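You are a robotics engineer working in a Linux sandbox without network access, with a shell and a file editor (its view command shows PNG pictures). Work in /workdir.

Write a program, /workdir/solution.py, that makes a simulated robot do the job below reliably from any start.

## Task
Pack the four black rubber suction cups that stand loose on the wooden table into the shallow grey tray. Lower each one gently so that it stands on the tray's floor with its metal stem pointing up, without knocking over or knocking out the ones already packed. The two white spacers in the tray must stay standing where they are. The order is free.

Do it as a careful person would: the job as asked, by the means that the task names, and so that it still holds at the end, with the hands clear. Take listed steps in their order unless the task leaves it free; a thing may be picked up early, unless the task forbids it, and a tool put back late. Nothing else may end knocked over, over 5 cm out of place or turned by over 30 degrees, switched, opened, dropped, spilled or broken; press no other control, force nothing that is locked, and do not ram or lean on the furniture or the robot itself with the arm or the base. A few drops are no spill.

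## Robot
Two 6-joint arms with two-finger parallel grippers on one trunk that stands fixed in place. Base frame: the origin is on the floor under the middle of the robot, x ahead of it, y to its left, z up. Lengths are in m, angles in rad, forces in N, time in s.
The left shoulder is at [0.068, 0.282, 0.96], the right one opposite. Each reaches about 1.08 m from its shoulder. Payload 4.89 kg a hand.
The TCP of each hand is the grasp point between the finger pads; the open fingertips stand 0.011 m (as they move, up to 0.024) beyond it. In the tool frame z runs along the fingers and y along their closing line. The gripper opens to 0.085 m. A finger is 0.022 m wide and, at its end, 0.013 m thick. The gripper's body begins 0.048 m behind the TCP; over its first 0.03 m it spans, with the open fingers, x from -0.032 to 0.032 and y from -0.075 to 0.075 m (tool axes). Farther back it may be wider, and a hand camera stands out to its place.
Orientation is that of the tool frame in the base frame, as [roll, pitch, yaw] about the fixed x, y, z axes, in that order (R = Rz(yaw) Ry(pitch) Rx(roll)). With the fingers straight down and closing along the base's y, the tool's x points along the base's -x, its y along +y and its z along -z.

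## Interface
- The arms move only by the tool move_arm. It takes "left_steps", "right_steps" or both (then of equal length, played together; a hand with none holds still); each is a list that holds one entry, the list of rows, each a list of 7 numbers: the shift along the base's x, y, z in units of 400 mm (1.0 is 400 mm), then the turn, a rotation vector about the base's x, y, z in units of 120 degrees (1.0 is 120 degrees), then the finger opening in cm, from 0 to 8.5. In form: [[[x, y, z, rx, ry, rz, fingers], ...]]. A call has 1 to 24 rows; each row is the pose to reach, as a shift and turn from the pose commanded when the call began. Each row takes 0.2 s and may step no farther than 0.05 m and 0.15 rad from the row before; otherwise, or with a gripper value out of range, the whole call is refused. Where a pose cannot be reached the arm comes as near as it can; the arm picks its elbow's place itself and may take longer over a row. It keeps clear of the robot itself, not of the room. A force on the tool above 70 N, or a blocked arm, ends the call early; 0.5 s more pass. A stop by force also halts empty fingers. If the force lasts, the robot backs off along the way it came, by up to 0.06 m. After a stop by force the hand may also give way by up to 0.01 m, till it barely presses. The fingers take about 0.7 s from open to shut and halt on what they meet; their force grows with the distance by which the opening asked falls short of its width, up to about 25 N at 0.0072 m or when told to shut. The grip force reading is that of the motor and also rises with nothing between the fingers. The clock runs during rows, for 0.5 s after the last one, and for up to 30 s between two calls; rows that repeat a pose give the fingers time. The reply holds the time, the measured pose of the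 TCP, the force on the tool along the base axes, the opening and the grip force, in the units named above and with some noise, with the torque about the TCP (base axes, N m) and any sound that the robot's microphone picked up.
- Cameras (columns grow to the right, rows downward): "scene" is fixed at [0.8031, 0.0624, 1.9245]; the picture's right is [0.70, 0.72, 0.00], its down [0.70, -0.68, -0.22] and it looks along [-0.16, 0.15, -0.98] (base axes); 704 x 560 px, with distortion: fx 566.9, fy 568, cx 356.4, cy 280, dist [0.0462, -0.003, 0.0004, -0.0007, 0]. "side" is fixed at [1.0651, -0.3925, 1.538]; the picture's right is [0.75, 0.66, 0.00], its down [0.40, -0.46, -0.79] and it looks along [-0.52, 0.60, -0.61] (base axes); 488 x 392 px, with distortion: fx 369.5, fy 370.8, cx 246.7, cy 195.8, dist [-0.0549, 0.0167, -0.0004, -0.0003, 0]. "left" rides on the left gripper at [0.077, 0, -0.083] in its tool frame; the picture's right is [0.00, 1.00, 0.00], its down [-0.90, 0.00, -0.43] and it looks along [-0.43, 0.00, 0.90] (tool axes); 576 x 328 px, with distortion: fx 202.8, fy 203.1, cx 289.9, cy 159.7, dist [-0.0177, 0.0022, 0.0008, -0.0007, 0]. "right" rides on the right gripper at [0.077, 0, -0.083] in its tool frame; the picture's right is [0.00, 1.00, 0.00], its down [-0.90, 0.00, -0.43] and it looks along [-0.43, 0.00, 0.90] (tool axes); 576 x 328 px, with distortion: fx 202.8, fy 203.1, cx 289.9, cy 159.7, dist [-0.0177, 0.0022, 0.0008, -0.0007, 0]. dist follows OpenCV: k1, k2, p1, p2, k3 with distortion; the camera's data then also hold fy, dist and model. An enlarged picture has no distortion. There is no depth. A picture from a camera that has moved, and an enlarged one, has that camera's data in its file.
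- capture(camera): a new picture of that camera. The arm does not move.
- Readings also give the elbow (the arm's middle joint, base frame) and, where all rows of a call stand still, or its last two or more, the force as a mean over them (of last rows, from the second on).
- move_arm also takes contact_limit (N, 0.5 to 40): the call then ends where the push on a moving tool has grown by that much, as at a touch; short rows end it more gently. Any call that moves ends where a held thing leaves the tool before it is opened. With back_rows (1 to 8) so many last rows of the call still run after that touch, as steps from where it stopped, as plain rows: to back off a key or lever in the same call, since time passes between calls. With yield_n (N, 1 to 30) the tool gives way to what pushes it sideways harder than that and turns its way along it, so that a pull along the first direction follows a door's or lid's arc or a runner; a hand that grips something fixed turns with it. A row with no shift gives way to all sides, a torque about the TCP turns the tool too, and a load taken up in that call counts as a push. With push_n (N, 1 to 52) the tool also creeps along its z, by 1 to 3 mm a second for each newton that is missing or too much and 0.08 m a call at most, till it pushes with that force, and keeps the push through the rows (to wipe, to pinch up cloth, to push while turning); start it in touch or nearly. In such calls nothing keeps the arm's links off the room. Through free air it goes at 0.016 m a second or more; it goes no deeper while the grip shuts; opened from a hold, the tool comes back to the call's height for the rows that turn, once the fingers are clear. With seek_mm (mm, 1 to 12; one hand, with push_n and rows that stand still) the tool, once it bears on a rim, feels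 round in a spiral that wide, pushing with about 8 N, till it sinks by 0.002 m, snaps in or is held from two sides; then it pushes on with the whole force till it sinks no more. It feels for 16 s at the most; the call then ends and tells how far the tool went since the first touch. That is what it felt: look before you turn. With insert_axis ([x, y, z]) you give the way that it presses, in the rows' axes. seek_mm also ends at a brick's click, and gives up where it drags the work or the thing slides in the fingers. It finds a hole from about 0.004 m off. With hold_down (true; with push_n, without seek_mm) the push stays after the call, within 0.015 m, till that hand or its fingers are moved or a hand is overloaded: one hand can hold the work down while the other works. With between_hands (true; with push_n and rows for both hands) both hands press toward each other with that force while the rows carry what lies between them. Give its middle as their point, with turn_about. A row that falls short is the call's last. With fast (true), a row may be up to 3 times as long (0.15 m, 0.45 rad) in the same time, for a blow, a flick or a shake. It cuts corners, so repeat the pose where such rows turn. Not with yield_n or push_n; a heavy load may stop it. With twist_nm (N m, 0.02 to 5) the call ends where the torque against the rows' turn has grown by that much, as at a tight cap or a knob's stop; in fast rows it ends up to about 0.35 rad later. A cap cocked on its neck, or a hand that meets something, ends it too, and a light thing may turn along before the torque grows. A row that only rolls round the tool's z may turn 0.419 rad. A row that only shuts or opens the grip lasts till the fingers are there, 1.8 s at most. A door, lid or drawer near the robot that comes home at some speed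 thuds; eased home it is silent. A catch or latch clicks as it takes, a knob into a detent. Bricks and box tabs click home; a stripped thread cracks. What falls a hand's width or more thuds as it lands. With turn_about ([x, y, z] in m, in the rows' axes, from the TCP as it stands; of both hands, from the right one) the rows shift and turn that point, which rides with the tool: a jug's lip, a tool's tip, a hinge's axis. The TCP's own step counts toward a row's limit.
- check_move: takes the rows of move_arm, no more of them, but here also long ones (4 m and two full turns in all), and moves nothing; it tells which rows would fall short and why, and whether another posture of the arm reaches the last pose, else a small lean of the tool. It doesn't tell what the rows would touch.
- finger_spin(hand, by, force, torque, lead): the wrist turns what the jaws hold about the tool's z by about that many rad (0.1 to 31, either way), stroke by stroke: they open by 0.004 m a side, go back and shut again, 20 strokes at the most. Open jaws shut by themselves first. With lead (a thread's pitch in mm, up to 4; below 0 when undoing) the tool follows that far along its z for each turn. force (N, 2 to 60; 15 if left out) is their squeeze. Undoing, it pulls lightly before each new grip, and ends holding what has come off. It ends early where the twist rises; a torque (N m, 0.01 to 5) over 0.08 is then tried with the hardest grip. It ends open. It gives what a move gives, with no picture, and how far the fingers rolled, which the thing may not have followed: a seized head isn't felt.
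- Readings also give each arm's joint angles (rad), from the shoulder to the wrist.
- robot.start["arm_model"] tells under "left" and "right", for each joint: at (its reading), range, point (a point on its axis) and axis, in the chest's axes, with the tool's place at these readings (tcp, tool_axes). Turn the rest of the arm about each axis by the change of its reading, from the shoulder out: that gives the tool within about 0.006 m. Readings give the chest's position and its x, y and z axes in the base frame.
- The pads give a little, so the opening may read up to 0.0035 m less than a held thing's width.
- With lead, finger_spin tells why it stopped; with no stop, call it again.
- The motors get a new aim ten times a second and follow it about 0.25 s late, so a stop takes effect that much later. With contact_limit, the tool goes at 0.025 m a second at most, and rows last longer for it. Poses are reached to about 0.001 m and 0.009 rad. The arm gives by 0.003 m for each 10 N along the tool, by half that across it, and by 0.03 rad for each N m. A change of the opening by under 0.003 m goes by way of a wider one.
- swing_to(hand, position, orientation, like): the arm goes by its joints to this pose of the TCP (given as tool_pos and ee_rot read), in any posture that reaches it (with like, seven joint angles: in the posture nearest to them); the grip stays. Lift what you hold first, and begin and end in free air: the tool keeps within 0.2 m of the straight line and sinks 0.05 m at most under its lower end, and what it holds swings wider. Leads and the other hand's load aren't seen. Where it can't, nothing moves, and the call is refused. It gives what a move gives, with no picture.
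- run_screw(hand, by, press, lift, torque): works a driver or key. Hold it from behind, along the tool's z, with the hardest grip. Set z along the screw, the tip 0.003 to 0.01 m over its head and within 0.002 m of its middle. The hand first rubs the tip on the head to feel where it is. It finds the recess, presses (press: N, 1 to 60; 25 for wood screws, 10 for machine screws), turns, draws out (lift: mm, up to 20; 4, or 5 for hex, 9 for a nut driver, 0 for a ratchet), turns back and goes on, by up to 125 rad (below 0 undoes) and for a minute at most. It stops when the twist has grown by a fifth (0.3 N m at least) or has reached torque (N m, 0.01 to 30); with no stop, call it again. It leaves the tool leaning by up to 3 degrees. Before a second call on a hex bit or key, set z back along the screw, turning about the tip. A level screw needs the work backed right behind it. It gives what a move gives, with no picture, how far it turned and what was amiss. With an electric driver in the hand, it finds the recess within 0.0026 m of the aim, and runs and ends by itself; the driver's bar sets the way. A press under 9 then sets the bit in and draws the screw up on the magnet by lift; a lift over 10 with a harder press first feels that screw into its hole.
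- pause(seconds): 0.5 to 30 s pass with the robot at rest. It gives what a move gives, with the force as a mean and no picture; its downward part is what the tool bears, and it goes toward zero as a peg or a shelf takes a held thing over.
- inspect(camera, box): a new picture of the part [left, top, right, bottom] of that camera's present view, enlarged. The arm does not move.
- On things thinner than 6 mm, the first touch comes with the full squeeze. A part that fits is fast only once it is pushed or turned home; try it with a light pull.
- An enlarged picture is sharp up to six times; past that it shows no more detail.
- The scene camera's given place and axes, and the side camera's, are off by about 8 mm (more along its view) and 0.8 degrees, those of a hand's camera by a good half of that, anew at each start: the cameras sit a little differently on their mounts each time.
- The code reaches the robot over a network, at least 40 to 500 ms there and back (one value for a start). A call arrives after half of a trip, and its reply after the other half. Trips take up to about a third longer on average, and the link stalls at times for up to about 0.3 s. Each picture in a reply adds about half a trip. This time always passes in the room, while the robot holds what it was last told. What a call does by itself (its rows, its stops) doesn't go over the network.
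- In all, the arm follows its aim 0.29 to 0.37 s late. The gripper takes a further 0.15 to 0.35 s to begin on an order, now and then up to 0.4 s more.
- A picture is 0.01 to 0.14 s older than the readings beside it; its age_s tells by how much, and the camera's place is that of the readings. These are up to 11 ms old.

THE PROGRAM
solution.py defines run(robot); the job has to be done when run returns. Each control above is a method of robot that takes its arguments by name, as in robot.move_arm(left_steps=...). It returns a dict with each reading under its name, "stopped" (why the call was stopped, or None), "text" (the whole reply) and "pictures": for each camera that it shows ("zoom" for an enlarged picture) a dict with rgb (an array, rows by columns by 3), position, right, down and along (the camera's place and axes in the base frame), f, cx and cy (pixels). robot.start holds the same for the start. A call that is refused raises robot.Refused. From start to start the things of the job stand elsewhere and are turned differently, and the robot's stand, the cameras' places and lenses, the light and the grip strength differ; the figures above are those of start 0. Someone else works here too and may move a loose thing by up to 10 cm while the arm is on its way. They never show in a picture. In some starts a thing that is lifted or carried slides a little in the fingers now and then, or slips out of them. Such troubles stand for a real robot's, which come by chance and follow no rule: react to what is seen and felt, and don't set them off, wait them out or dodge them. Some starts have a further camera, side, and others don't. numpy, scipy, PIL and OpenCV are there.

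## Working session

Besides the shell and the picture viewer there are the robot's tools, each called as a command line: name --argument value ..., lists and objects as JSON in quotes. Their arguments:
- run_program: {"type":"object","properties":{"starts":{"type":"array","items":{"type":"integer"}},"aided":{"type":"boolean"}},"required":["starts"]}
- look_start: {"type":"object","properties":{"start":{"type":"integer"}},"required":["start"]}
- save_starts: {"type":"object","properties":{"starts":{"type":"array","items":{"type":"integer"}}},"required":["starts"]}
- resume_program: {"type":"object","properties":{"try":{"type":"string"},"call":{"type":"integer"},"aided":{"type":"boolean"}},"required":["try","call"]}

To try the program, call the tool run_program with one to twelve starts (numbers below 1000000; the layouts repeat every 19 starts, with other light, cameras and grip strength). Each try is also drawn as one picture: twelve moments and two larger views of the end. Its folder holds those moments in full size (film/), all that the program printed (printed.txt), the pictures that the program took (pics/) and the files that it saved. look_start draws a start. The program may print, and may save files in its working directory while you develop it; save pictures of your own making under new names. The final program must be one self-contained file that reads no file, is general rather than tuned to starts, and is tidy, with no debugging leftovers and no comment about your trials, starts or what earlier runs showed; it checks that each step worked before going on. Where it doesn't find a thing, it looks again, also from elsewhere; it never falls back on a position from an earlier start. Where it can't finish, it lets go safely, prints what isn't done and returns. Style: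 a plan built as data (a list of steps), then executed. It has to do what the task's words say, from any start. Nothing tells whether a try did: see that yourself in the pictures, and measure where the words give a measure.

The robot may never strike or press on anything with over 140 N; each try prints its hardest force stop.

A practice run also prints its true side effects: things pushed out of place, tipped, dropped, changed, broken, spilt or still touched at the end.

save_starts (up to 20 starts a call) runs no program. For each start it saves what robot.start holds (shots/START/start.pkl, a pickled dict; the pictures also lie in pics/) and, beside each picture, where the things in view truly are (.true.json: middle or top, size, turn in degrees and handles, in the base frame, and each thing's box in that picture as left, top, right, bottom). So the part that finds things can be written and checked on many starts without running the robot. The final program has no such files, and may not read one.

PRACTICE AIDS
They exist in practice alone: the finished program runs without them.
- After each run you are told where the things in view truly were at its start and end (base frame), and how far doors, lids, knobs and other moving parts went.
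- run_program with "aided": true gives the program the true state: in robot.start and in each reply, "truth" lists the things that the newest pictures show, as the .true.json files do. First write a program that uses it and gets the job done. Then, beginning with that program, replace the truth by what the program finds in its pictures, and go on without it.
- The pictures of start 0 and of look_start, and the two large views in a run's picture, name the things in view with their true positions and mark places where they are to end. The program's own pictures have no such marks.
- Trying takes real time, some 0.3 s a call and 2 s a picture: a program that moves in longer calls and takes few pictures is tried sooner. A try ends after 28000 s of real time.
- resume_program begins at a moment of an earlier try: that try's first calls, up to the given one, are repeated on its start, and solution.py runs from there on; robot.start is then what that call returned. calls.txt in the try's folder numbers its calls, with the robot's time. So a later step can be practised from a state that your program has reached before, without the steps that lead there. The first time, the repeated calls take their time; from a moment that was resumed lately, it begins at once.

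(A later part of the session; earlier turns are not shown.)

```bash
cd /workdir; python3 -c "
import pickle,json,glob
for s in range(19):
    d=pickle.load(open(f'shots/{s}/start.pkl','rb'))
    print('==',s,list(d['pictures']),d['left_tool_pos'],d['right_tool_pos'],d.get('chest position'),d['pictures']['scene']['position'],d['pictures']['scene']['f'],d['pictures']['scene']['rgb'].shape)
    t=json.load(open(f'shots/{s}/pics/000_scene.true.json'))
    for o in (t if isinstance(t,list) else t['things']): print('  ',json.dumps(o))
"
```

```text
== 0 ['scene', 'right', 'left', 'side'] [0.5504, 0.315, 1.1488] [0.4644, -0.0969, 1.1871] [-0.0, 0.0001, 0.96] [0.8031 0.0624 1.9245] 566.9 (560, 704, 3)
   {"name": "spare suction cup", "centre": [0.603, 0.133, 0.934], "size": [0.038, 0.038, 0.028], "yaw": 164.0, "tilt": 0, "foot_top_z": [0.92, 0.948], "box": [299, 287, 320, 309]}
   {"name": "seal tray", "top": [0.75, 0.155, 0.924], "size": [0.214, 0.104], "yaw": -90.0}
   {"name": "spare suction cup", "centre": [0.824, 0.529, 0.934], "size": [0.038, 0.038, 0.028], "yaw": -90.0, "tilt": 0, "foot_top_z": [0.92, 0.948], "box": [541, 223, 563, 243]}
   {"name": "spare suction cup", "centre": [0.758, -0.104, 0.934], "size": [0.038, 0.038, 0.028], "yaw": 179.0, "tilt": 0, "foot_top_z": [0.92, 0.948], "box": [259, 451, 281, 475]}
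   {"name": "spare suction cup", "centre": [0.666, -0.121, 0.934], "size": [0.038, 0.038, 0.028], "yaw": 28.0, "tilt": 0, "foot_top_z": [0.92, 0.948], "box": [214, 417, 237, 441]}
   {"name": "white nylon spacer", "centre": [0.775, 0.24, 0.936], "size": [0.024, 0.024, 0.025], "yaw": -90.0, "tilt": 0, "foot_top_z": [0.924, 0.949], "box": [415, 315, 430, 331]}
   {"name": "white nylon spacer", "centre": [0.725, 0.07, 0.936], "size": [0.024, 0.024, 0.025], "yaw": -90.0, "tilt": 0, "foot_top_z": [0.924, 0.949], "box": [324, 365, 339, 381]}
   {"name": "grey seal tray", "centre": [0.75, 0.155, 0.927], "size": [0.22, 0.11, 0.014], "yaw": -90.0, "tilt": 0, "foot_top_z": [0.92, 0.934], "box": [311, 284, 442, 416]}
   {"name": "brass thumb nut", "centre": [0.73, -0.165, 0.928], "size": [0.028, 0.028, 0.016], "yaw": -90.0, "tilt": 0, "foot_top_z": [0.92, 0.936], "box": [221, 468, 239, 487]}
== 1 ['scene', 'right', 'left', 'side'] [0.5315, 0.178, 1.1355] [0.6273, -0.4844, 1.1291] [0.0001, -0.0, 0.96] [ 0.495  -0.0256  1.9518] 624.4 (560, 704, 3)
   {"name": "spare suction cup", "centre": [0.704, 0.198, 0.934], "size": [0.038, 0.038, 0.028], "yaw": 123.0, "tilt": 0, "foot_top_z": [0.92, 0.948], "box": [164, 417, 189, 442]}
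   {"name": "seal tray", "top": [0.8, -0.135, 0.924], "size": [0.214, 0.104], "yaw": -90.0}
   {"name": "spare suction cup", "centre": [0.874, 0.178, 0.934], "size": [0.038, 0.038, 0.028], "yaw": -139.0, "tilt": 0, "foot_top_z": [0.92, 0.948], "box": [148, 318, 171, 341]}
   {"name": "spare suction cup", "centre": [0.866, -0.503, 0.934], "size": [0.038, 0.038, 0.028], "yaw": -175.0, "tilt": 0, "foot_top_z": [0.92, 0.948], "box": [511, 190, 532, 208]}
   {"name": "spare suction cup", "centre": [0.837, -0.427, 0.934], "size": [0.038, 0.038, 0.028], "yaw": 145.0, "tilt": 0, "foot_top_z": [0.92, 0.948], "box": [480, 217, 501, 237]}
   {"name": "white nylon spacer", "centre": [0.825, -0.05, 0.936], "size": [0.024, 0.024, 0.025], "yaw": -90.0, "tilt": 0, "foot_top_z": [0.924, 0.949], "box": [287, 295, 303, 313]}
   {"name": "white nylon spacer", "centre": [0.775, -0.22, 0.936], "size": [0.024, 0.024, 0.025], "yaw": -90.0, "tilt": 0, "foot_top_z": [0.924, 0.949], "box": [392, 286, 406, 304]}
   {"name": "brass thumb nut", "centre": [0.78, -0.455, 0.928], "size": [0.028, 0.028, 0.016], "yaw": -90.0, "tilt": 0, "foot_top_z": [0.92, 0.936], "box": [511, 240, 528, 256]}
   {"name": "grey seal tray", "centre": [0.8, -0.135, 0.927], "size": [0.22, 0.11, 0.014], "yaw": -90.0, "tilt": 0, "foot_top_z": [0.92, 0.934], "box": [278, 252, 417, 352]}
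== 2 ['scene', 'right', 'left', 'side'] [0.3878, 0.013, 1.2204] [0.5272, -0.5392, 1.126] [0.0001, 0.0001, 0.9599] [ 0.9133 -0.1386  1.9286] 502.5 (560, 704, 3)
   {"name": "spare suction cup", "centre": [0.625, -0.14, 0.934], "size": [0.038, 0.038, 0.028], "yaw": 38.0, "tilt": 0, "foot_top_z": [0.92, 0.948], "box": [394, 311, 412, 329]}
   {"name": "seal tray", "top": [0.8, -0.227, 0.924], "size": [0.214, 0.104], "yaw": -90.0}
   {"name": "spare suction cup", "centre": [0.65, 0.074, 0.934], "size": [0.038, 0.038, 0.028], "yaw": -73.0, "tilt": 0, "foot_top_z": [0.92, 0.948], "box": [493, 357, 513, 376]}
   {"name": "spare suction cup", "centre": [0.679, -0.381, 0.934], "size": [0.038, 0.038, 0.028], "yaw": 27.0, "tilt": 0, "foot_top_z": [0.92, 0.948], "box": [274, 298, 292, 316]}
   {"name": "spare suction cup", "centre": [0.775, -0.611, 0.934], "size": [0.038, 0.038, 0.028], "yaw": -121.0, "tilt": 0, "foot_top_z": [0.92, 0.948], "box": [150, 306, 169, 324]}
   {"name": "white nylon spacer", "centre": [0.825, -0.142, 0.936], "size": [0.024, 0.024, 0.025], "yaw": -90.0, "tilt": 0, "foot_top_z": [0.924, 0.949], "box": [364, 408, 378, 423]}
   {"name": "white nylon spacer", "centre": [0.775, -0.312, 0.936], "size": [0.024, 0.024, 0.025], "yaw": -90.0, "tilt": 0, "foot_top_z": [0.924, 0.949], "box": [290, 353, 303, 368]}
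   {"name": "brass thumb nut", "centre": [0.78, -0.547, 0.928], "size": [0.028, 0.028, 0.016], "yaw": -90.0, "tilt": 0, "foot_top_z": [0.92, 0.936], "box": [180, 320, 194, 334]}
== 3 ['scene', 'right', 'left', 'side'] [0.545, 0.3845, 1.1426] [0.465, -0.0938, 1.161] [-0.0002, 0.0001, 0.96] [ 0.5897 -0.0361  1.8334] 581.2 (560, 704, 3)
   {"name": "spare suction cup", "centre": [0.86, 0.269, 0.934], "size": [0.038, 0.038, 0.028], "yaw": 115.0, "tilt": 0, "foot_top_z": [0.92, 0.948], "box": [449, 207, 472, 229]}
   {"name": "seal tray", "top": [0.75, 0.174, 0.924], "size": [0.214, 0.104], "yaw": -90.0}
   {"name": "spare suction cup", "centre": [0.671, 0.4, 0.934], "size": [0.038, 0.038, 0.028], "yaw": -166.0, "tilt": 0, "foot_top_z": [0.92, 0.948], "box": [317, 175, 340, 196]}
   {"name": "spare suction cup", "centre": [0.844, -0.043, 0.934], "size": [0.038, 0.038, 0.028], "yaw": -116.0, "tilt": 0, "foot_top_z": [0.92, 0.948], "box": [517, 388, 543, 414]}
   {"name": "spare suction cup", "centre": [0.871, 0.127, 0.934], "size": [0.038, 0.038, 0.028], "yaw": -108.0, "tilt": 0, "foot_top_z": [0.92, 0.948], "box": [489, 282, 513, 305]}
   {"name": "white nylon spacer", "centre": [0.775, 0.259, 0.936], "size": [0.024, 0.024, 0.025], "yaw": -90.0, "tilt": 0, "foot_top_z": [0.924, 0.949], "box": [408, 226, 424, 245]}
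   {"name": "white nylon spacer", "centre": [0.725, 0.089, 0.936], "size": [0.024, 0.024, 0.025], "yaw": -90.0, "tilt": 0, "foot_top_z": [0.924, 0.949], "box": [417, 335, 434, 353]}
   {"name": "brass thumb nut", "centre": [0.73, -0.146, 0.928], "size": [0.028, 0.028, 0.016], "yaw": -90.0, "tilt": 0, "foot_top_z": [0.92, 0.936], "box": [477, 485, 498, 507]}
   {"name": "grey seal tray", "centre": [0.75, 0.174, 0.927], "size": [0.22, 0.11, 0.014], "yaw": -90.0, "tilt": 0, "foot_top_z": [0.92, 0.934], "box": [366, 220, 478, 365]}
   {"name": "roller wheel", "centre": [0.88, 0.55, 0.936], "moves": "turns", "axis": [1.0, 0.0, 0.0], "pivot": [0.88, 0.55, 0.936], "now": 0.0, "shut_open": [0.0, 360.0], "box": [400, 59, 425, 84]}
== 4 ['scene', 'right', 'left', 'side'] [0.5138, 0.2243, 1.1387] [0.5382, -0.1569, 1.1625] [-0.0001, -0.0, 0.9598] [0.8084 0.1045 1.933 ] 704.0 (560, 704, 3)
   {"name": "spare suction cup", "centre": [0.742, 0.342, 0.934], "size": [0.038, 0.038, 0.028], "yaw": 21.0, "tilt": 0, "foot_top_z": [0.92, 0.948], "box": [520, 395, 548, 423]}
   {"name": "seal tray", "top": [0.678, 0.05, 0.924], "size": [0.214, 0.104], "yaw": -90.0}
   {"name": "spare suction cup", "centre": [0.823, 0.373, 0.934], "size": [0.038, 0.038, 0.028], "yaw": 29.0, "tilt": 0, "foot_top_z": [0.92, 0.948], "box": [532, 458, 561, 488]}
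   {"name": "spare suction cup", "centre": [0.683, -0.141, 0.934], "size": [0.038, 0.038, 0.028], "yaw": -3.0, "tilt": 0, "foot_top_z": [0.92, 0.948], "box": [197, 277, 224, 303]}
   {"name": "spare suction cup", "centre": [0.571, -0.243, 0.934], "size": [0.038, 0.038, 0.028], "yaw": 79.0, "tilt": 0, "foot_top_z": [0.92, 0.948], "box": [150, 189, 177, 214]}
   {"name": "white nylon spacer", "centre": [0.703, 0.135, 0.936], "size": [0.024, 0.024, 0.025], "yaw": -90.0, "tilt": 0, "foot_top_z": [0.924, 0.949], "box": [387, 337, 405, 356]}
   {"name": "white nylon spacer", "centre": [0.653, -0.035, 0.936], "size": [0.024, 0.024, 0.025], "yaw": -90.0, "tilt": 0, "foot_top_z": [0.924, 0.949], "box": [277, 275, 295, 294]}
   {"name": "brass thumb nut", "centre": [0.658, -0.27, 0.928], "size": [0.028, 0.028, 0.016], "yaw": -90.0, "tilt": 0, "foot_top_z": [0.92, 0.936], "box": [118, 243, 139, 263]}
   {"name": "grey seal tray", "centre": [0.678, 0.05, 0.927], "size": [0.22, 0.11, 0.014], "yaw": -90.0, "tilt": 0, "foot_top_z": [0.92, 0.934], "box": [257, 262, 424, 371]}
== 5 ['scene', 'right', 'left', 'side'] [0.5416, 0.1443, 1.1453] [0.5538, -0.3943, 1.1375] [0.0, -0.0001, 0.96] [ 0.9409 -0.1682  1.8963] 621.4 (560, 704, 3)
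   {"name": "spare suction cup", "centre": [0.582, 0.158, 0.934], "size": [0.038, 0.038, 0.028], "yaw": -32.0, "tilt": 0, "foot_top_z": [0.92, 0.948], "box": [536, 308, 559, 330]}
   {"name": "seal tray", "top": [0.7, -0.072, 0.924], "size": [0.214, 0.104], "yaw": -90.0}
   {"name": "spare suction cup", "centre": [0.821, 0.026, 0.934], "size": [0.038, 0.038, 0.028], "yaw": 10.0, "tilt": 0, "foot_top_z": [0.92, 0.948], "box": [470, 454, 495, 480]}
   {"name": "spare suction cup", "centre": [0.694, -0.478, 0.934], "size": [0.038, 0.038, 0.028], "yaw": 78.0, "tilt": 0, "foot_top_z": [0.92, 0.948], "box": [151, 376, 175, 400]}
   {"name": "spare suction cup", "centre": [0.67, -0.248, 0.934], "size": [0.038, 0.038, 0.028], "yaw": -156.0, "tilt": 0, "foot_top_z": [0.92, 0.948], "box": [295, 360, 318, 383]}
   {"name": "white nylon spacer", "centre": [0.725, 0.013, 0.936], "size": [0.024, 0.024, 0.025], "yaw": -90.0, "tilt": 0, "foot_top_z": [0.924, 0.949], "box": [461, 393, 479, 411]}
   {"name": "white nylon spacer", "centre": [0.675, -0.157, 0.936], "size": [0.024, 0.024, 0.025], "yaw": -90.0, "tilt": 0, "foot_top_z": [0.924, 0.949], "box": [355, 362, 369, 380]}
   {"name": "brass thumb nut", "centre": [0.68, -0.392, 0.928], "size": [0.028, 0.028, 0.016], "yaw": -90.0, "tilt": 0, "foot_top_z": [0.92, 0.936], "box": [208, 369, 226, 387]}
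   {"name": "grey seal tray", "centre": [0.7, -0.072, 0.927], "size": [0.22, 0.11, 0.014], "yaw": -90.0, "tilt": 0, "foot_top_z": [0.92, 0.934], "box": [347, 353, 487, 424]}
== 6 ['scene', 'right', 'left', 'side'] [0.4634, 0.1023, 1.1555] [0.5357, -0.4474, 1.2032] [0.0001, -0.0, 0.9601] [ 0.591  -0.3707  1.99  ] 592.5 (560, 704, 3)
   {"name": "spare suction cup", "centre": [0.643, 0.027, 0.934], "size": [0.038, 0.038, 0.028], "yaw": -86.0, "tilt": 0, "foot_top_z": [0.92, 0.948], "box": [264, 209, 284, 229]}
   {"name": "seal tray", "top": [0.8, -0.124, 0.924], "size": [0.214, 0.104], "yaw": -90.0}
   {"name": "spare suction cup", "centre": [0.716, 0.134, 0.934], "size": [0.038, 0.038, 0.028], "yaw": -87.0, "tilt": 0, "foot_top_z": [0.92, 0.948], "box": [271, 145, 291, 164]}
   {"name": "spare suction cup", "centre": [0.62, -0.402, 0.934], "size": [0.038, 0.038, 0.028], "yaw": 162.0, "tilt": 0, "foot_top_z": [0.92, 0.948], "box": [367, 418, 389, 441]}
   {"name": "spare suction cup", "centre": [0.872, -0.553, 0.934], "size": [0.038, 0.038, 0.028], "yaw": -35.0, "tilt": 0, "foot_top_z": [0.92, 0.948], "box": [537, 423, 560, 446]}
   {"name": "white nylon spacer", "centre": [0.825, -0.039, 0.936], "size": [0.024, 0.024, 0.025], "yaw": -90.0, "tilt": 0, "foot_top_z": [0.924, 0.949], "box": [369, 191, 382, 208]}
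   {"name": "white nylon spacer", "centre": [0.775, -0.209, 0.936], "size": [0.024, 0.024, 0.025], "yaw": -90.0, "tilt": 0, "foot_top_z": [0.924, 0.949], "box": [392, 282, 406, 298]}
   {"name": "brass thumb nut", "centre": [0.78, -0.444, 0.928], "size": [0.028, 0.028, 0.016], "yaw": -90.0, "tilt": 0, "foot_top_z": [0.92, 0.936], "box": [461, 397, 478, 413]}
== 7 ['scene', 'right', 'left', 'side'] [0.4604, 0.3195, 1.205] [0.4693, -0.0694, 1.1677] [0.0, -0.0, 0.9601] [1.1029 0.1726 2.2994] 745.1 (560, 704, 3)
   {"name": "spare suction cup", "centre": [0.869, 0.433, 0.934], "size": [0.038, 0.038, 0.028], "yaw": 25.0, "tilt": 0, "foot_top_z": [0.92, 0.948], "box": [507, 436, 528, 458]}
   {"name": "seal tray", "top": [0.75, 0.124, 0.924], "size": [0.214, 0.104], "yaw": -90.0}
   {"name": "spare suction cup", "centre": [0.701, 0.517, 0.934], "size": [0.038, 0.038, 0.028], "yaw": -21.0, "tilt": 0, "foot_top_z": [0.92, 0.948], "box": [557, 353, 578, 372]}
   {"name": "spare suction cup", "centre": [0.79, -0.048, 0.934], "size": [0.038, 0.038, 0.028], "yaw": 80.0, "tilt": 0, "foot_top_z": [0.92, 0.948], "box": [251, 361, 271, 381]}
   {"name": "spare suction cup", "centre": [0.664, -0.279, 0.934], "size": [0.038, 0.038, 0.028], "yaw": 175.0, "tilt": 0, "foot_top_z": [0.92, 0.948], "box": [145, 283, 164, 303]}
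   {"name": "white nylon spacer", "centre": [0.775, 0.209, 0.936], "size": [0.024, 0.024, 0.025], "yaw": -90.0, "tilt": 0, "foot_top_z": [0.924, 0.949], "box": [392, 370, 406, 386]}
   {"name": "white nylon spacer", "centre": [0.725, 0.039, 0.936], "size": [0.024, 0.024, 0.025], "yaw": -90.0, "tilt": 0, "foot_top_z": [0.924, 0.949], "box": [305, 333, 319, 349]}
   {"name": "brass thumb nut", "centre": [0.73, -0.196, 0.928], "size": [0.028, 0.028, 0.016], "yaw": -90.0, "tilt": 0, "foot_top_z": [0.92, 0.936], "box": [181, 323, 197, 338]}
   {"name": "grey seal tray", "centre": [0.75, 0.124, 0.927], "size": [0.22, 0.11, 0.014], "yaw": -90.0, "tilt": 0, "foot_top_z": [0.92, 0.934], "box": [293, 325, 417, 397]}
== 8 ['scene', 'right', 'left', 'side'] [0.5224, 0.6202, 1.2139] [0.4545, -0.3283, 1.2298] [0.0, -0.0002, 0.9601] [0.5223 0.7676 1.856 ] 720.4 (560, 704, 3)
   {"name": "spare suction cup", "centre": [0.84, 0.204, 0.934], "size": [0.038, 0.038, 0.028], "yaw": -44.0, "tilt": 0, "foot_top_z": [0.92, 0.948], "box": [169, 490, 196, 517]}
   {"name": "seal tray", "top": [0.75, -0.15, 0.924], "size": [0.214, 0.104], "yaw": -90.0}
   {"name": "spare suction cup", "centre": [0.587, 0.083, 0.934], "size": [0.038, 0.038, 0.028], "yaw": -57.0, "tilt": 0, "foot_top_z": [0.92, 0.948], "box": [353, 441, 378, 465]}
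   {"name": "spare suction cup", "centre": [0.735, -0.581, 0.934], "size": [0.038, 0.038, 0.028], "yaw": -118.0, "tilt": 0, "foot_top_z": [0.92, 0.948], "box": [327, 193, 344, 209]}
   {"name": "spare suction cup", "centre": [0.748, -0.387, 0.934], "size": [0.038, 0.038, 0.028], "yaw": -47.0, "tilt": 0, "foot_top_z": [0.92, 0.948], "box": [306, 245, 324, 263]}
   {"name": "white nylon spacer", "centre": [0.775, -0.065, 0.936], "size": [0.024, 0.024, 0.025], "yaw": -90.0, "tilt": 0, "foot_top_z": [0.924, 0.949], "box": [259, 355, 275, 375]}
   {"name": "white nylon spacer", "centre": [0.725, -0.235, 0.936], "size": [0.024, 0.024, 0.025], "yaw": -90.0, "tilt": 0, "foot_top_z": [0.924, 0.949], "box": [307, 293, 320, 311]}
   {"name": "brass thumb nut", "centre": [0.73, -0.47, 0.928], "size": [0.028, 0.028, 0.016], "yaw": -90.0, "tilt": 0, "foot_top_z": [0.92, 0.936], "box": [324, 226, 336, 238]}
== 9 ['scene', 'right', 'left', 'side'] [0.5095, 0.4156, 1.206] [0.4679, -0.0774, 1.1418] [-0.0001, -0.0, 0.96] [0.7864 0.1629 1.8884] 646.3 (560, 704, 3)
< truncated lines 90-102 >
...box": [340, 260, 361, 282]}
   {"name": "spare suction cup", "centre": [0.871, -0.038, 0.934], "size": [0.038, 0.038, 0.028], "yaw": -159.0, "tilt": 0, "foot_top_z": [0.92, 0.948], "box": [354, 459, 377, 484]}
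   {"name": "spare suction cup", "centre": [0.762, -0.025, 0.934], "size": [0.038, 0.038, 0.028], "yaw": 28.0, "tilt": 0, "foot_top_z": [0.92, 0.948], "box": [303, 411, 327, 436]}
   {"name": "white nylon spacer", "centre": [0.775, 0.285, 0.936], "size": [0.024, 0.024, 0.025], "yaw": -90.0, "tilt": 0, "foot_top_z": [0.924, 0.949], "box": [421, 266, 437, 284]}
   {"name": "white nylon spacer", "centre": [0.725, 0.115, 0.936], "size": [0.024, 0.024, 0.025], "yaw": -90.0, "tilt": 0, "foot_top_z": [0.924, 0.949], "box": [340, 330, 355, 347]}
   {"name": "brass thumb nut", "centre": [0.73, -0.12, 0.928], "size": [0.028, 0.028, 0.016], "yaw": -90.0, "tilt": 0, "foot_top_z": [0.92, 0.936], "box": [254, 453, 273, 472]}
   {"name": "grey seal tray", "centre": [0.75, 0.2, 0.927], "size": [0.22, 0.11, 0.014], "yaw": -90.0, "tilt": 0, "foot_top_z": [0.92, 0.934], "box": [327, 241, 449, 377]}
== 11 ['scene', 'right', 'left', 'side'] [0.5775, 0.4145, 1.1461] [0.5501, -0.1072, 1.1283] [0.0, 0.0002, 0.9598] [ 0.6252 -0.1038  1.8329] 695.0 (560, 704, 3)
   {"name": "spare suction cup", "centre": [0.608, 0.334, 0.934], "size": [0.038, 0.038, 0.028], "yaw": -66.0, "tilt": 0, "foot_top_z": [0.92, 0.948], "box": [332, 181, 357, 205]}
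   {"name": "seal tray", "top": [0.75, 0.234, 0.924], "size": [0.214, 0.104], "yaw": -90.0}
   {"name": "spare suction cup", "centre": [0.859, 0.292, 0.934], "size": [0.038, 0.038, 0.028], "yaw": 128.0, "tilt": 0, "foot_top_z": [0.92, 0.948], "box": [507, 206, 535, 231]}
   {"name": "spare suction cup", "centre": [0.825, -0.055, 0.934], "size": [0.038, 0.038, 0.028], "yaw": 133.0, "tilt": 0, "foot_top_z": [0.92, 0.948], "box": [502, 457, 533, 489]}
   {"name": "spare suction cup", "centre": [0.855, 0.123, 0.934], "size": [0.038, 0.038, 0.028], "yaw": 13.0, "tilt": 0, "foot_top_z": [0.92, 0.948], "box": [514, 320, 543, 348]}
   {"name": "white nylon spacer", "centre": [0.775, 0.319, 0.936], "size": [0.024, 0.024, 0.025], "yaw": -90.0, "tilt": 0, "foot_top_z": [0.924, 0.949], "box": [453, 185, 472, 208]}
   {"name": "white nylon spacer", "centre": [0.725, 0.149, 0.936], "size": [0.024, 0.024, 0.025], "yaw": -90.0, "tilt": 0, "foot_top_z": [0.924, 0.949], "box": [422, 302, 441, 324]}
   {"name": "brass thumb nut", "centre": [0.73, -0.086, 0.928], "size": [0.028, 0.028, 0.016], "yaw": -90.0, "tilt": 0, "foot_top_z": [0.92, 0.936], "box": [431, 486, 455, 510]}
   {"name": "grey seal tray", "centre": [0.75, 0.234, 0.927], "size": [0.22, 0.11, 0.014], "yaw": -90.0, "tilt": 0, "foot_top_z": [0.92, 0.934], "box": [404, 182, 492, 334]}
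   {"name": "roller wheel", "centre": [0.88, 0.6, 0.936], "moves": "turns", "axis": [1.0, 0.0, 0.0], "pivot": [0.88, 0.6, 0.936], "now": 0.0, "shut_open": [0.0, 360.0], "box": [507, 17, 535, 40]}
== 12 ['scene', 'right', 'left', 'side'] [0.5465, 0.3679, 1.1431] [0.546, -0.1267, 1.1359] [-0.0001, -0.0001, 0.9599] [0.8377 0.328  1.8885] 579.4 (560, 704, 3)
   {"name": "spare suction cup", "centre": [0.683, 0.515, 0.934], "size": [0.038, 0.038, 0.028], "yaw": -116.0, "tilt": 0, "foot_top_z": [0.92, 0.948], "box": [508, 485, 534, 511]}
   {"name": "seal tray", "top": [0.7, 0.112, 0.924], "size": [0.214, 0.104], "yaw": -90.0}
   {"name": "spare suction cup", "centre": [0.811, 0.343, 0.934], "size": [0.038, 0.038, 0.028], "yaw": 6.0, "tilt": 0, "foot_top_z": [0.92, 0.948], "box": [369, 479, 394, 506]}
   {"name": "spare suction cup", "centre": [0.584, 0.031, 0.934], "size": [0.038, 0.038, 0.028], "yaw": -159.0, "tilt": 0, "foot_top_z": [0.92, 0.948], "box": [310, 260, 332, 280]}
   {"name": "spare suction cup", "centre": [0.768, -0.158, 0.934], "size": [0.038, 0.038, 0.028], "yaw": -92.0, "tilt": 0, "foot_top_z": [0.92, 0.948], "box": [161, 274, 183, 295]}
   {"name": "white nylon spacer", "centre": [0.725, 0.197, 0.936], "size": [0.024, 0.024, 0.025], "yaw": -90.0, "tilt": 0, "foot_top_z": [0.924, 0.949], "box": [336, 379, 351, 397]}
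   {"name": "white nylon spacer", "centre": [0.675, 0.027, 0.936], "size": [0.024, 0.024, 0.025], "yaw": -90.0, "tilt": 0, "foot_top_z": [0.924, 0.949], "box": [277, 294, 292, 312]}
   {"name": "brass thumb nut", "centre": [0.68, -0.208, 0.928], "size": [0.028, 0.028, 0.016], "yaw": -90.0, "tilt": 0, "foot_top_z": [0.92, 0.936], "box": [178, 224, 194, 240]}
   {"name": "grey seal tray", "centre": [0.7, 0.112, 0.927], "size": [0.22, 0.11, 0.014], "yaw": -90.0, "tilt": 0, "foot_top_z": [0.92, 0.934], "box": [245, 286, 383, 411]}
   {"name": "roller wheel", "centre": [0.83, 0.55, 0.936], "moves": "turns", "axis": [1.0, 0.0, 0.0], "pivot": [0.83, 0.55, 0.936], "now": 0.0, "shut_open": [0.0, 360.0]}
== 13 ['scene', 'right', 'left', 'side'] [0.5056, 0.2422, 1.193] [0.5252, -0.1956, 1.1616] [-0.0, -0.0, 0.9599] [ 0.8496 -0.0997  1.9687] 560.5 (560, 704, 3)
   {"name": "spare suction cup", "centre": [0.598, 0.07, 0.934], "size": [0.038, 0.038, 0.028], "yaw": 42.0, "tilt": 0, "foot_top_z": [0.92, 0.948], "box": [301, 292, 320, 311]}
   {"name": "seal tray", "top": [0.75, 0.063, 0.924], "size": [0.214, 0.104], "yaw": -90.0}
   {"name": "spare suction cup", "centre": [0.893, 0.446, 0.934], "size": [0.038, 0.038, 0.028], "yaw": -111.0, "tilt": 0, "foot_top_z": [0.92, 0.948], "box": [538, 246, 558, 265]}
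   {"name": "spare suction cup", "centre": [0.57, -0.277, 0.934], "size": [0.038, 0.038, 0.028], "yaw": -83.0, "tilt": 0, "foot_top_z": [0.92, 0.948], "box": [159, 424, 181, 446]}
   {"name": "spare suction cup", "centre": [0.613, -0.134, 0.934], "size": [0.038, 0.038, 0.028], "yaw": -94.0, "tilt": 0, "foot_top_z": [0.92, 0.948], "box": [232, 378, 253, 399]}
   {"name": "white nylon spacer", "centre": [0.775, 0.148, 0.936], "size": [0.024, 0.024, 0.025], "yaw": -90.0, "tilt": 0, "foot_top_z": [0.924, 0.949], "box": [401, 320, 415, 335]}
   {"name": "white nylon spacer", "centre": [0.725, -0.022, 0.936], "size": [0.024, 0.024, 0.025], "yaw": -90.0, "tilt": 0, "foot_top_z": [0.924, 0.949], "box": [322, 372, 336, 388]}
   {"name": "brass thumb nut", "centre": [0.73, -0.257, 0.928], "size": [0.028, 0.028, 0.016], "yaw": -90.0, "tilt": 0, "foot_top_z": [0.92, 0.936], "box": [233, 479, 251, 496]}
   {"name": "grey seal tray", "centre": [0.75, 0.063, 0.927], "size": [0.22, 0.11, 0.014], "yaw": -90.0, "tilt": 0, "foot_top_z": [0.92, 0.934], "box": [310, 294, 426, 419]}
== 14 ['scene', 'right', 'left', 'side'] [0.5089, 0.2346, 1.1813] [0.4518, -0.1448, 1.2019] [-0.0001, 0.0001, 0.96] [ 0.8901 -0.2529  1.8977] 565.3 (560, 704, 3)
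   {"name": "spare suction cup", "centre": [0.762, 0.377, 0.934], "size": [0.038, 0.038, 0.028], "yaw": -140.0, "tilt": 0, "foot_top_z": [0.92, 0.948], "box": [550, 251, 570, 269]}
   {"name": "seal tray", "top": [0.77, 0.0, 0.924], "size": [0.214, 0.104], "yaw": -90.0}
   {"name": "spare suction cup", "centre": [0.772, 0.191, 0.934], "size": [0.038, 0.038, 0.028], "yaw": -109.0, "tilt": 0, "foot_top_z": [0.92, 0.948], "box": [487, 313, 507, 332]}
   {"name": "spare suction cup", "centre": [0.669, -0.308, 0.934], "size": [0.038, 0.038, 0.028], "yaw": -45.0, "tilt": 0, "foot_top_z": [0.92, 0.948], "box": [234, 452, 256, 477]}
   {"name": "spare suction cup", "centre": [0.9, -0.012, 0.934], "size": [0.038, 0.038, 0.028], "yaw": 61.0, "tilt": 0, "foot_top_z": [0.92, 0.948], "box": [459, 440, 482, 464]}
   {"name": "white nylon spacer", "centre": [0.795, 0.085, 0.936], "size": [0.024, 0.024, 0.025], "yaw": -90.0, "tilt": 0, "foot_top_z": [0.924, 0.949], "box": [460, 357, 476, 374]}
   {"name": "white nylon spacer", "centre": [0.745, -0.085, 0.936], "size": [0.024, 0.024, 0.025], "yaw": -90.0, "tilt": 0, "foot_top_z": [0.924, 0.949], "box": [369, 399, 384, 416]}
   {"name": "grey seal tray", "centre": [0.77, 0.0, 0.927], "size": [0.22, 0.11, 0.014], "yaw": -90.0, "tilt": 0, "foot_top_z": [0.92, 0.934], "box": [356, 327, 488, 454]}
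   {"name": "brass thumb nut", "centre": [0.75, -0.32, 0.928], "size": [0.028, 0.028, 0.016], "yaw": -90.0, "tilt": 0, "foot_top_z": [0.92, 0.936], "box": [259, 500, 278, 519]}
== 15 ['scene', 'right', 'left', 'side'] [0.546, 0.1273, 1.1242] [0.5578, -0.3301, 1.1752] [0.0002, -0.0, 0.9602] [0.7027 0.0735 1.827 ] 529.3 (560, 704, 3)
   {"name": "spare suction cup", "centre": [0.675, 0.057, 0.934], "size": [0.038, 0.038, 0.028], "yaw": -38.0, "tilt": 0, "foot_top_z": [0.92, 0.948], "box": [352, 407, 375, 431]}
   {"name": "seal tray", "top": [0.7, -0.095, 0.924], "size": [0.214, 0.104], "yaw": -90.0}
   {"name": "spare suction cup", "centre": [0.66, 0.188, 0.934], "size": [0.038, 0.038, 0.028], "yaw": 94.0, "tilt": 0, "foot_top_z": [0.92, 0.948], "box": [412, 464, 436, 490]}
   {"name": "spare suction cup", "centre": [0.67, -0.283, 0.934], "size": [0.038, 0.038, 0.028], "yaw": -60.0, "tilt": 0, "foot_top_z": [0.92, 0.948], "box": [231, 258, 253, 278]}
   {"name": "spare suction cup", "centre": [0.54, -0.26, 0.934], "size": [0.038, 0.038, 0.028], "yaw": 68.0, "tilt": 0, "foot_top_z": [0.92, 0.948], "box": [296, 224, 317, 243]}
   {"name": "white nylon spacer", "centre": [0.725, -0.01, 0.936], "size": [0.024, 0.024, 0.025], "yaw": -90.0, "tilt": 0, "foot_top_z": [0.924, 0.949], "box": [306, 399, 322, 415]}
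   {"name": "white nylon spacer", "centre": [0.675, -0.18, 0.936], "size": [0.024, 0.024, 0.025], "yaw": -90.0, "tilt": 0, "foot_top_z": [0.924, 0.949], "box": [266, 301, 283, 318]}
   {"name": "brass thumb nut", "centre": [0.68, -0.415, 0.928], "size": [0.028, 0.028, 0.016], "yaw": -90.0, "tilt": 0, "foot_top_z": [0.92, 0.936], "box": [186, 211, 203, 227]}
   {"name": "grey seal tray", "centre": [0.7, -0.095, 0.927], "size": [0.22, 0.11, 0.014], "yaw": -90.0, "tilt": 0, "foot_top_z": [0.92, 0.934], "box": [231, 291, 359, 429]}
== 16 ['scene', 'right', 'left', 'side'] [0.3873, 0.026, 1.2329] [0.4636, -0.3151, 1.1882] [-0.0002, 0.0001, 0.96] [ 0.9127 -0.2174  2.293 ] 734.3 (560, 704, 3)
   {"name": "spare suction cup", "centre": [0.779, 0.175, 0.934], "size": [0.038, 0.038, 0.028], "yaw": -168.0, "tilt": 0, "foot_top_z": [0.92, 0.948], "box": [559, 377, 580, 398]}
   {"name": "seal tray", "top": [0.75, -0.243, 0.924], "size": [0.214, 0.104], "yaw": -90.0}
   {"name": "spare suction cup", "centre": [0.743, 0.112, 0.934], "size": [0.038, 0.038, 0.028], "yaw": 104.0, "tilt": 0, "foot_top_z": [0.92, 0.948], "box": [522, 360, 543, 381]}
   {"name": "spare suction cup", "centre": [0.623, -0.6, 0.934], "size": [0.038, 0.038, 0.028], "yaw": 20.0, "tilt": 0, "foot_top_z": [0.92, 0.948], "box": [138, 324, 158, 344]}
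   {"name": "spare suction cup", "centre": [0.808, -0.511, 0.934], "size": [0.038, 0.038, 0.028], "yaw": 136.0, "tilt": 0, "foot_top_z": [0.92, 0.948], "box": [186, 419, 208, 441]}
   {"name": "white nylon spacer", "centre": [0.775, -0.158, 0.936], "size": [0.024, 0.024, 0.025], "yaw": -90.0, "tilt": 0, "foot_top_z": [0.924, 0.949], "box": [382, 389, 396, 405]}
   {"name": "white nylon spacer", "centre": [0.725, -0.328, 0.936], "size": [0.024, 0.024, 0.025], "yaw": -90.0, "tilt": 0, "foot_top_z": [0.924, 0.949], "box": [287, 368, 301, 384]}
   {"name": "grey seal tray", "centre": [0.75, -0.243, 0.927], "size": [0.22, 0.11, 0.014], "yaw": -90.0, "tilt": 0, "foot_top_z": [0.92, 0.934], "box": [280, 353, 404, 422]}
   {"name": "brass thumb nut", "centre": [0.73, -0.563, 0.928], "size": [0.028, 0.028, 0.016], "yaw": -90.0, "tilt": 0, "foot_top_z": [0.92, 0.936], "box": [160, 382, 176, 397]}
== 17 ['scene', 'right', 'left', 'side'] [0.4199, 0.5613, 1.2119] [0.4707, -0.3046, 1.2092] [0.0002, -0.0001, 0.9601] [ 0.6788 -0.1173  2.1488] 615.5 (560, 704, 3)
   {"name": "spare suction cup", "centre": [0.909, 0.24, 0.934], "size": [0.038, 0.038, 0.028], "yaw": -89.0, "tilt": 0, "foot_top_z": [0.92, 0.948], "box": [143, 158, 164, 178]}
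   {"name": "seal tray", "top": [0.8, -0.097, 0.924], "size": [0.214, 0.104], "yaw": -90.0}
   {"name": "spare suction cup", "centre": [0.842, 0.248, 0.934], "size": [0.038, 0.038, 0.028], "yaw": 142.0, "tilt": 0, "foot_top_z": [0.92, 0.948], "box": [139, 193, 160, 212]}
   {"name": "spare suction cup", "centre": [0.719, -0.541, 0.934], "size": [0.038, 0.038, 0.028], "yaw": 157.0, "tilt": 0, "foot_top_z": [0.92, 0.948], "box": [541, 259, 561, 278]}
   {"name": "spare suction cup", "centre": [0.816, -0.477, 0.934], "size": [0.038, 0.038, 0.028], "yaw": 0.0, "tilt": 0, "foot_top_z": [0.92, 0.948], "box": [509, 210, 528, 229]}
   {"name": "white nylon spacer", "centre": [0.825, -0.012, 0.936], "size": [0.024, 0.024, 0.025], "yaw": -90.0, "tilt": 0, "foot_top_z": [0.924, 0.949], "box": [276, 205, 290, 219]}
   {"name": "white nylon spacer", "centre": [0.775, -0.182, 0.936], "size": [0.024, 0.024, 0.025], "yaw": -90.0, "tilt": 0, "foot_top_z": [0.924, 0.949], "box": [364, 232, 377, 245]}
   {"name": "brass thumb nut", "centre": [0.78, -0.417, 0.928], "size": [0.028, 0.028, 0.016], "yaw": -90.0, "tilt": 0, "foot_top_z": [0.92, 0.936], "box": [482, 230, 497, 245]}
== 18 ['scene', 'right', 'left', 'side'] [0.5882, 0.413, 1.1895] [0.3869, -0.028, 1.185] [0.0, 0.0001, 0.96] [0.8211 0.1788 1.9706] 529.4 (560, 704, 3)
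   {"name": "spare suction cup", "centre": [0.675, 0.549, 0.934], "size": [0.038, 0.038, 0.028], "yaw": 128.0, "tilt": 0, "foot_top_z": [0.92, 0.948], "box": [530, 320, 550, 339]}
   {"name": "seal tray", "top": [0.75, 0.174, 0.924], "size": [0.214, 0.104], "yaw": -90.0}
   {"name": "spare suction cup", "centre": [0.821, 0.543, 0.934], "size": [0.038, 0.038, 0.028], "yaw": -125.0, "tilt": 0, "foot_top_z": [0.92, 0.948], "box": [532, 396, 553, 416]}
   {"name": "spare suction cup", "centre": [0.7, -0.096, 0.934], "size": [0.038, 0.038, 0.028], "yaw": 3.0, "tilt": 0, "foot_top_z": [0.92, 0.948], "box": [201, 329, 221, 348]}
   {"name": "spare suction cup", "centre": [0.858, -0.173, 0.934], "size": [0.038, 0.038, 0.028], "yaw": 45.0, "tilt": 0, "foot_top_z": [0.92, 0.948], "box": [152, 412, 173, 434]}
   {"name": "white nylon spacer", "centre": [0.775, 0.259, 0.936], "size": [0.024, 0.024, 0.025], "yaw": -90.0, "tilt": 0, "foot_top_z": [0.924, 0.949], "box": [387, 372, 400, 385]}
   {"name": "white nylon spacer", "centre": [0.725, 0.089, 0.936], "size": [0.024, 0.024, 0.025], "yaw": -90.0, "tilt": 0, "foot_top_z": [0.924, 0.949], "box": [298, 344, 312, 358]}
   {"name": "grey seal tray", "centre": [0.75, 0.174, 0.927], "size": [0.22, 0.11, 0.014], "yaw": -90.0, "tilt": 0, "foot_top_z": [0.92, 0.934], "box": [290, 336, 406, 396]}
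   {"name": "roller wheel", "centre": [0.88, 0.55, 0.936], "moves": "turns", "axis": [1.0, 0.0, 0.0], "pivot": [0.88, 0.55, 0.936], "now": 0.0, "shut_open": [0.0, 360.0], "box": [542, 428, 562, 450]}
   {"name": "brass thumb nut", "centre": [0.73, -0.146, 0.928], "size": [0.028, 0.028, 0.016], "yaw": -90.0, "tilt": 0, "foot_top_z": [0.92, 0.936], "box": [175, 346, 191, 361]}
```

```bash
cd /workdir; mkdir -p view; cat > montage.py <<'E'
import pickle,sys,numpy as np,cv2
def sheet(ims,cols):
    h=max(i.shape[0] for i in ims);w=max(i.shape[1] for i in ims)
    rows=(len(ims)+cols-1)//cols
    out=np.zeros((rows*h,cols*w,3),np.uint8)
    for k,i in enumerate(ims):
        out[k//cols*h:k//cols*h+i.shape[0],k%cols*w:k%cols*w+i.shape[1]]=i
    return out
if __name__=='__main__':
    for name,ss in (('a',range(0,6)),('b',range(6,12)),('c',range(12,19))):
        ims=[]
        for s in ss:
            d=pickle.load(open(f'shots/{s}/start.pkl','rb'))
            im=d['pictures']['scene']['rgb'][...,::-1].copy()
            cv2.putText(im,str(s),(10,30),0,1,(0,0,255),2)
            ims.append(im)
        cv2.imwrite(f'view/scene_{name}.png',sheet(ims,3))
E
python3 montage.py
```

```text
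(no output)
```

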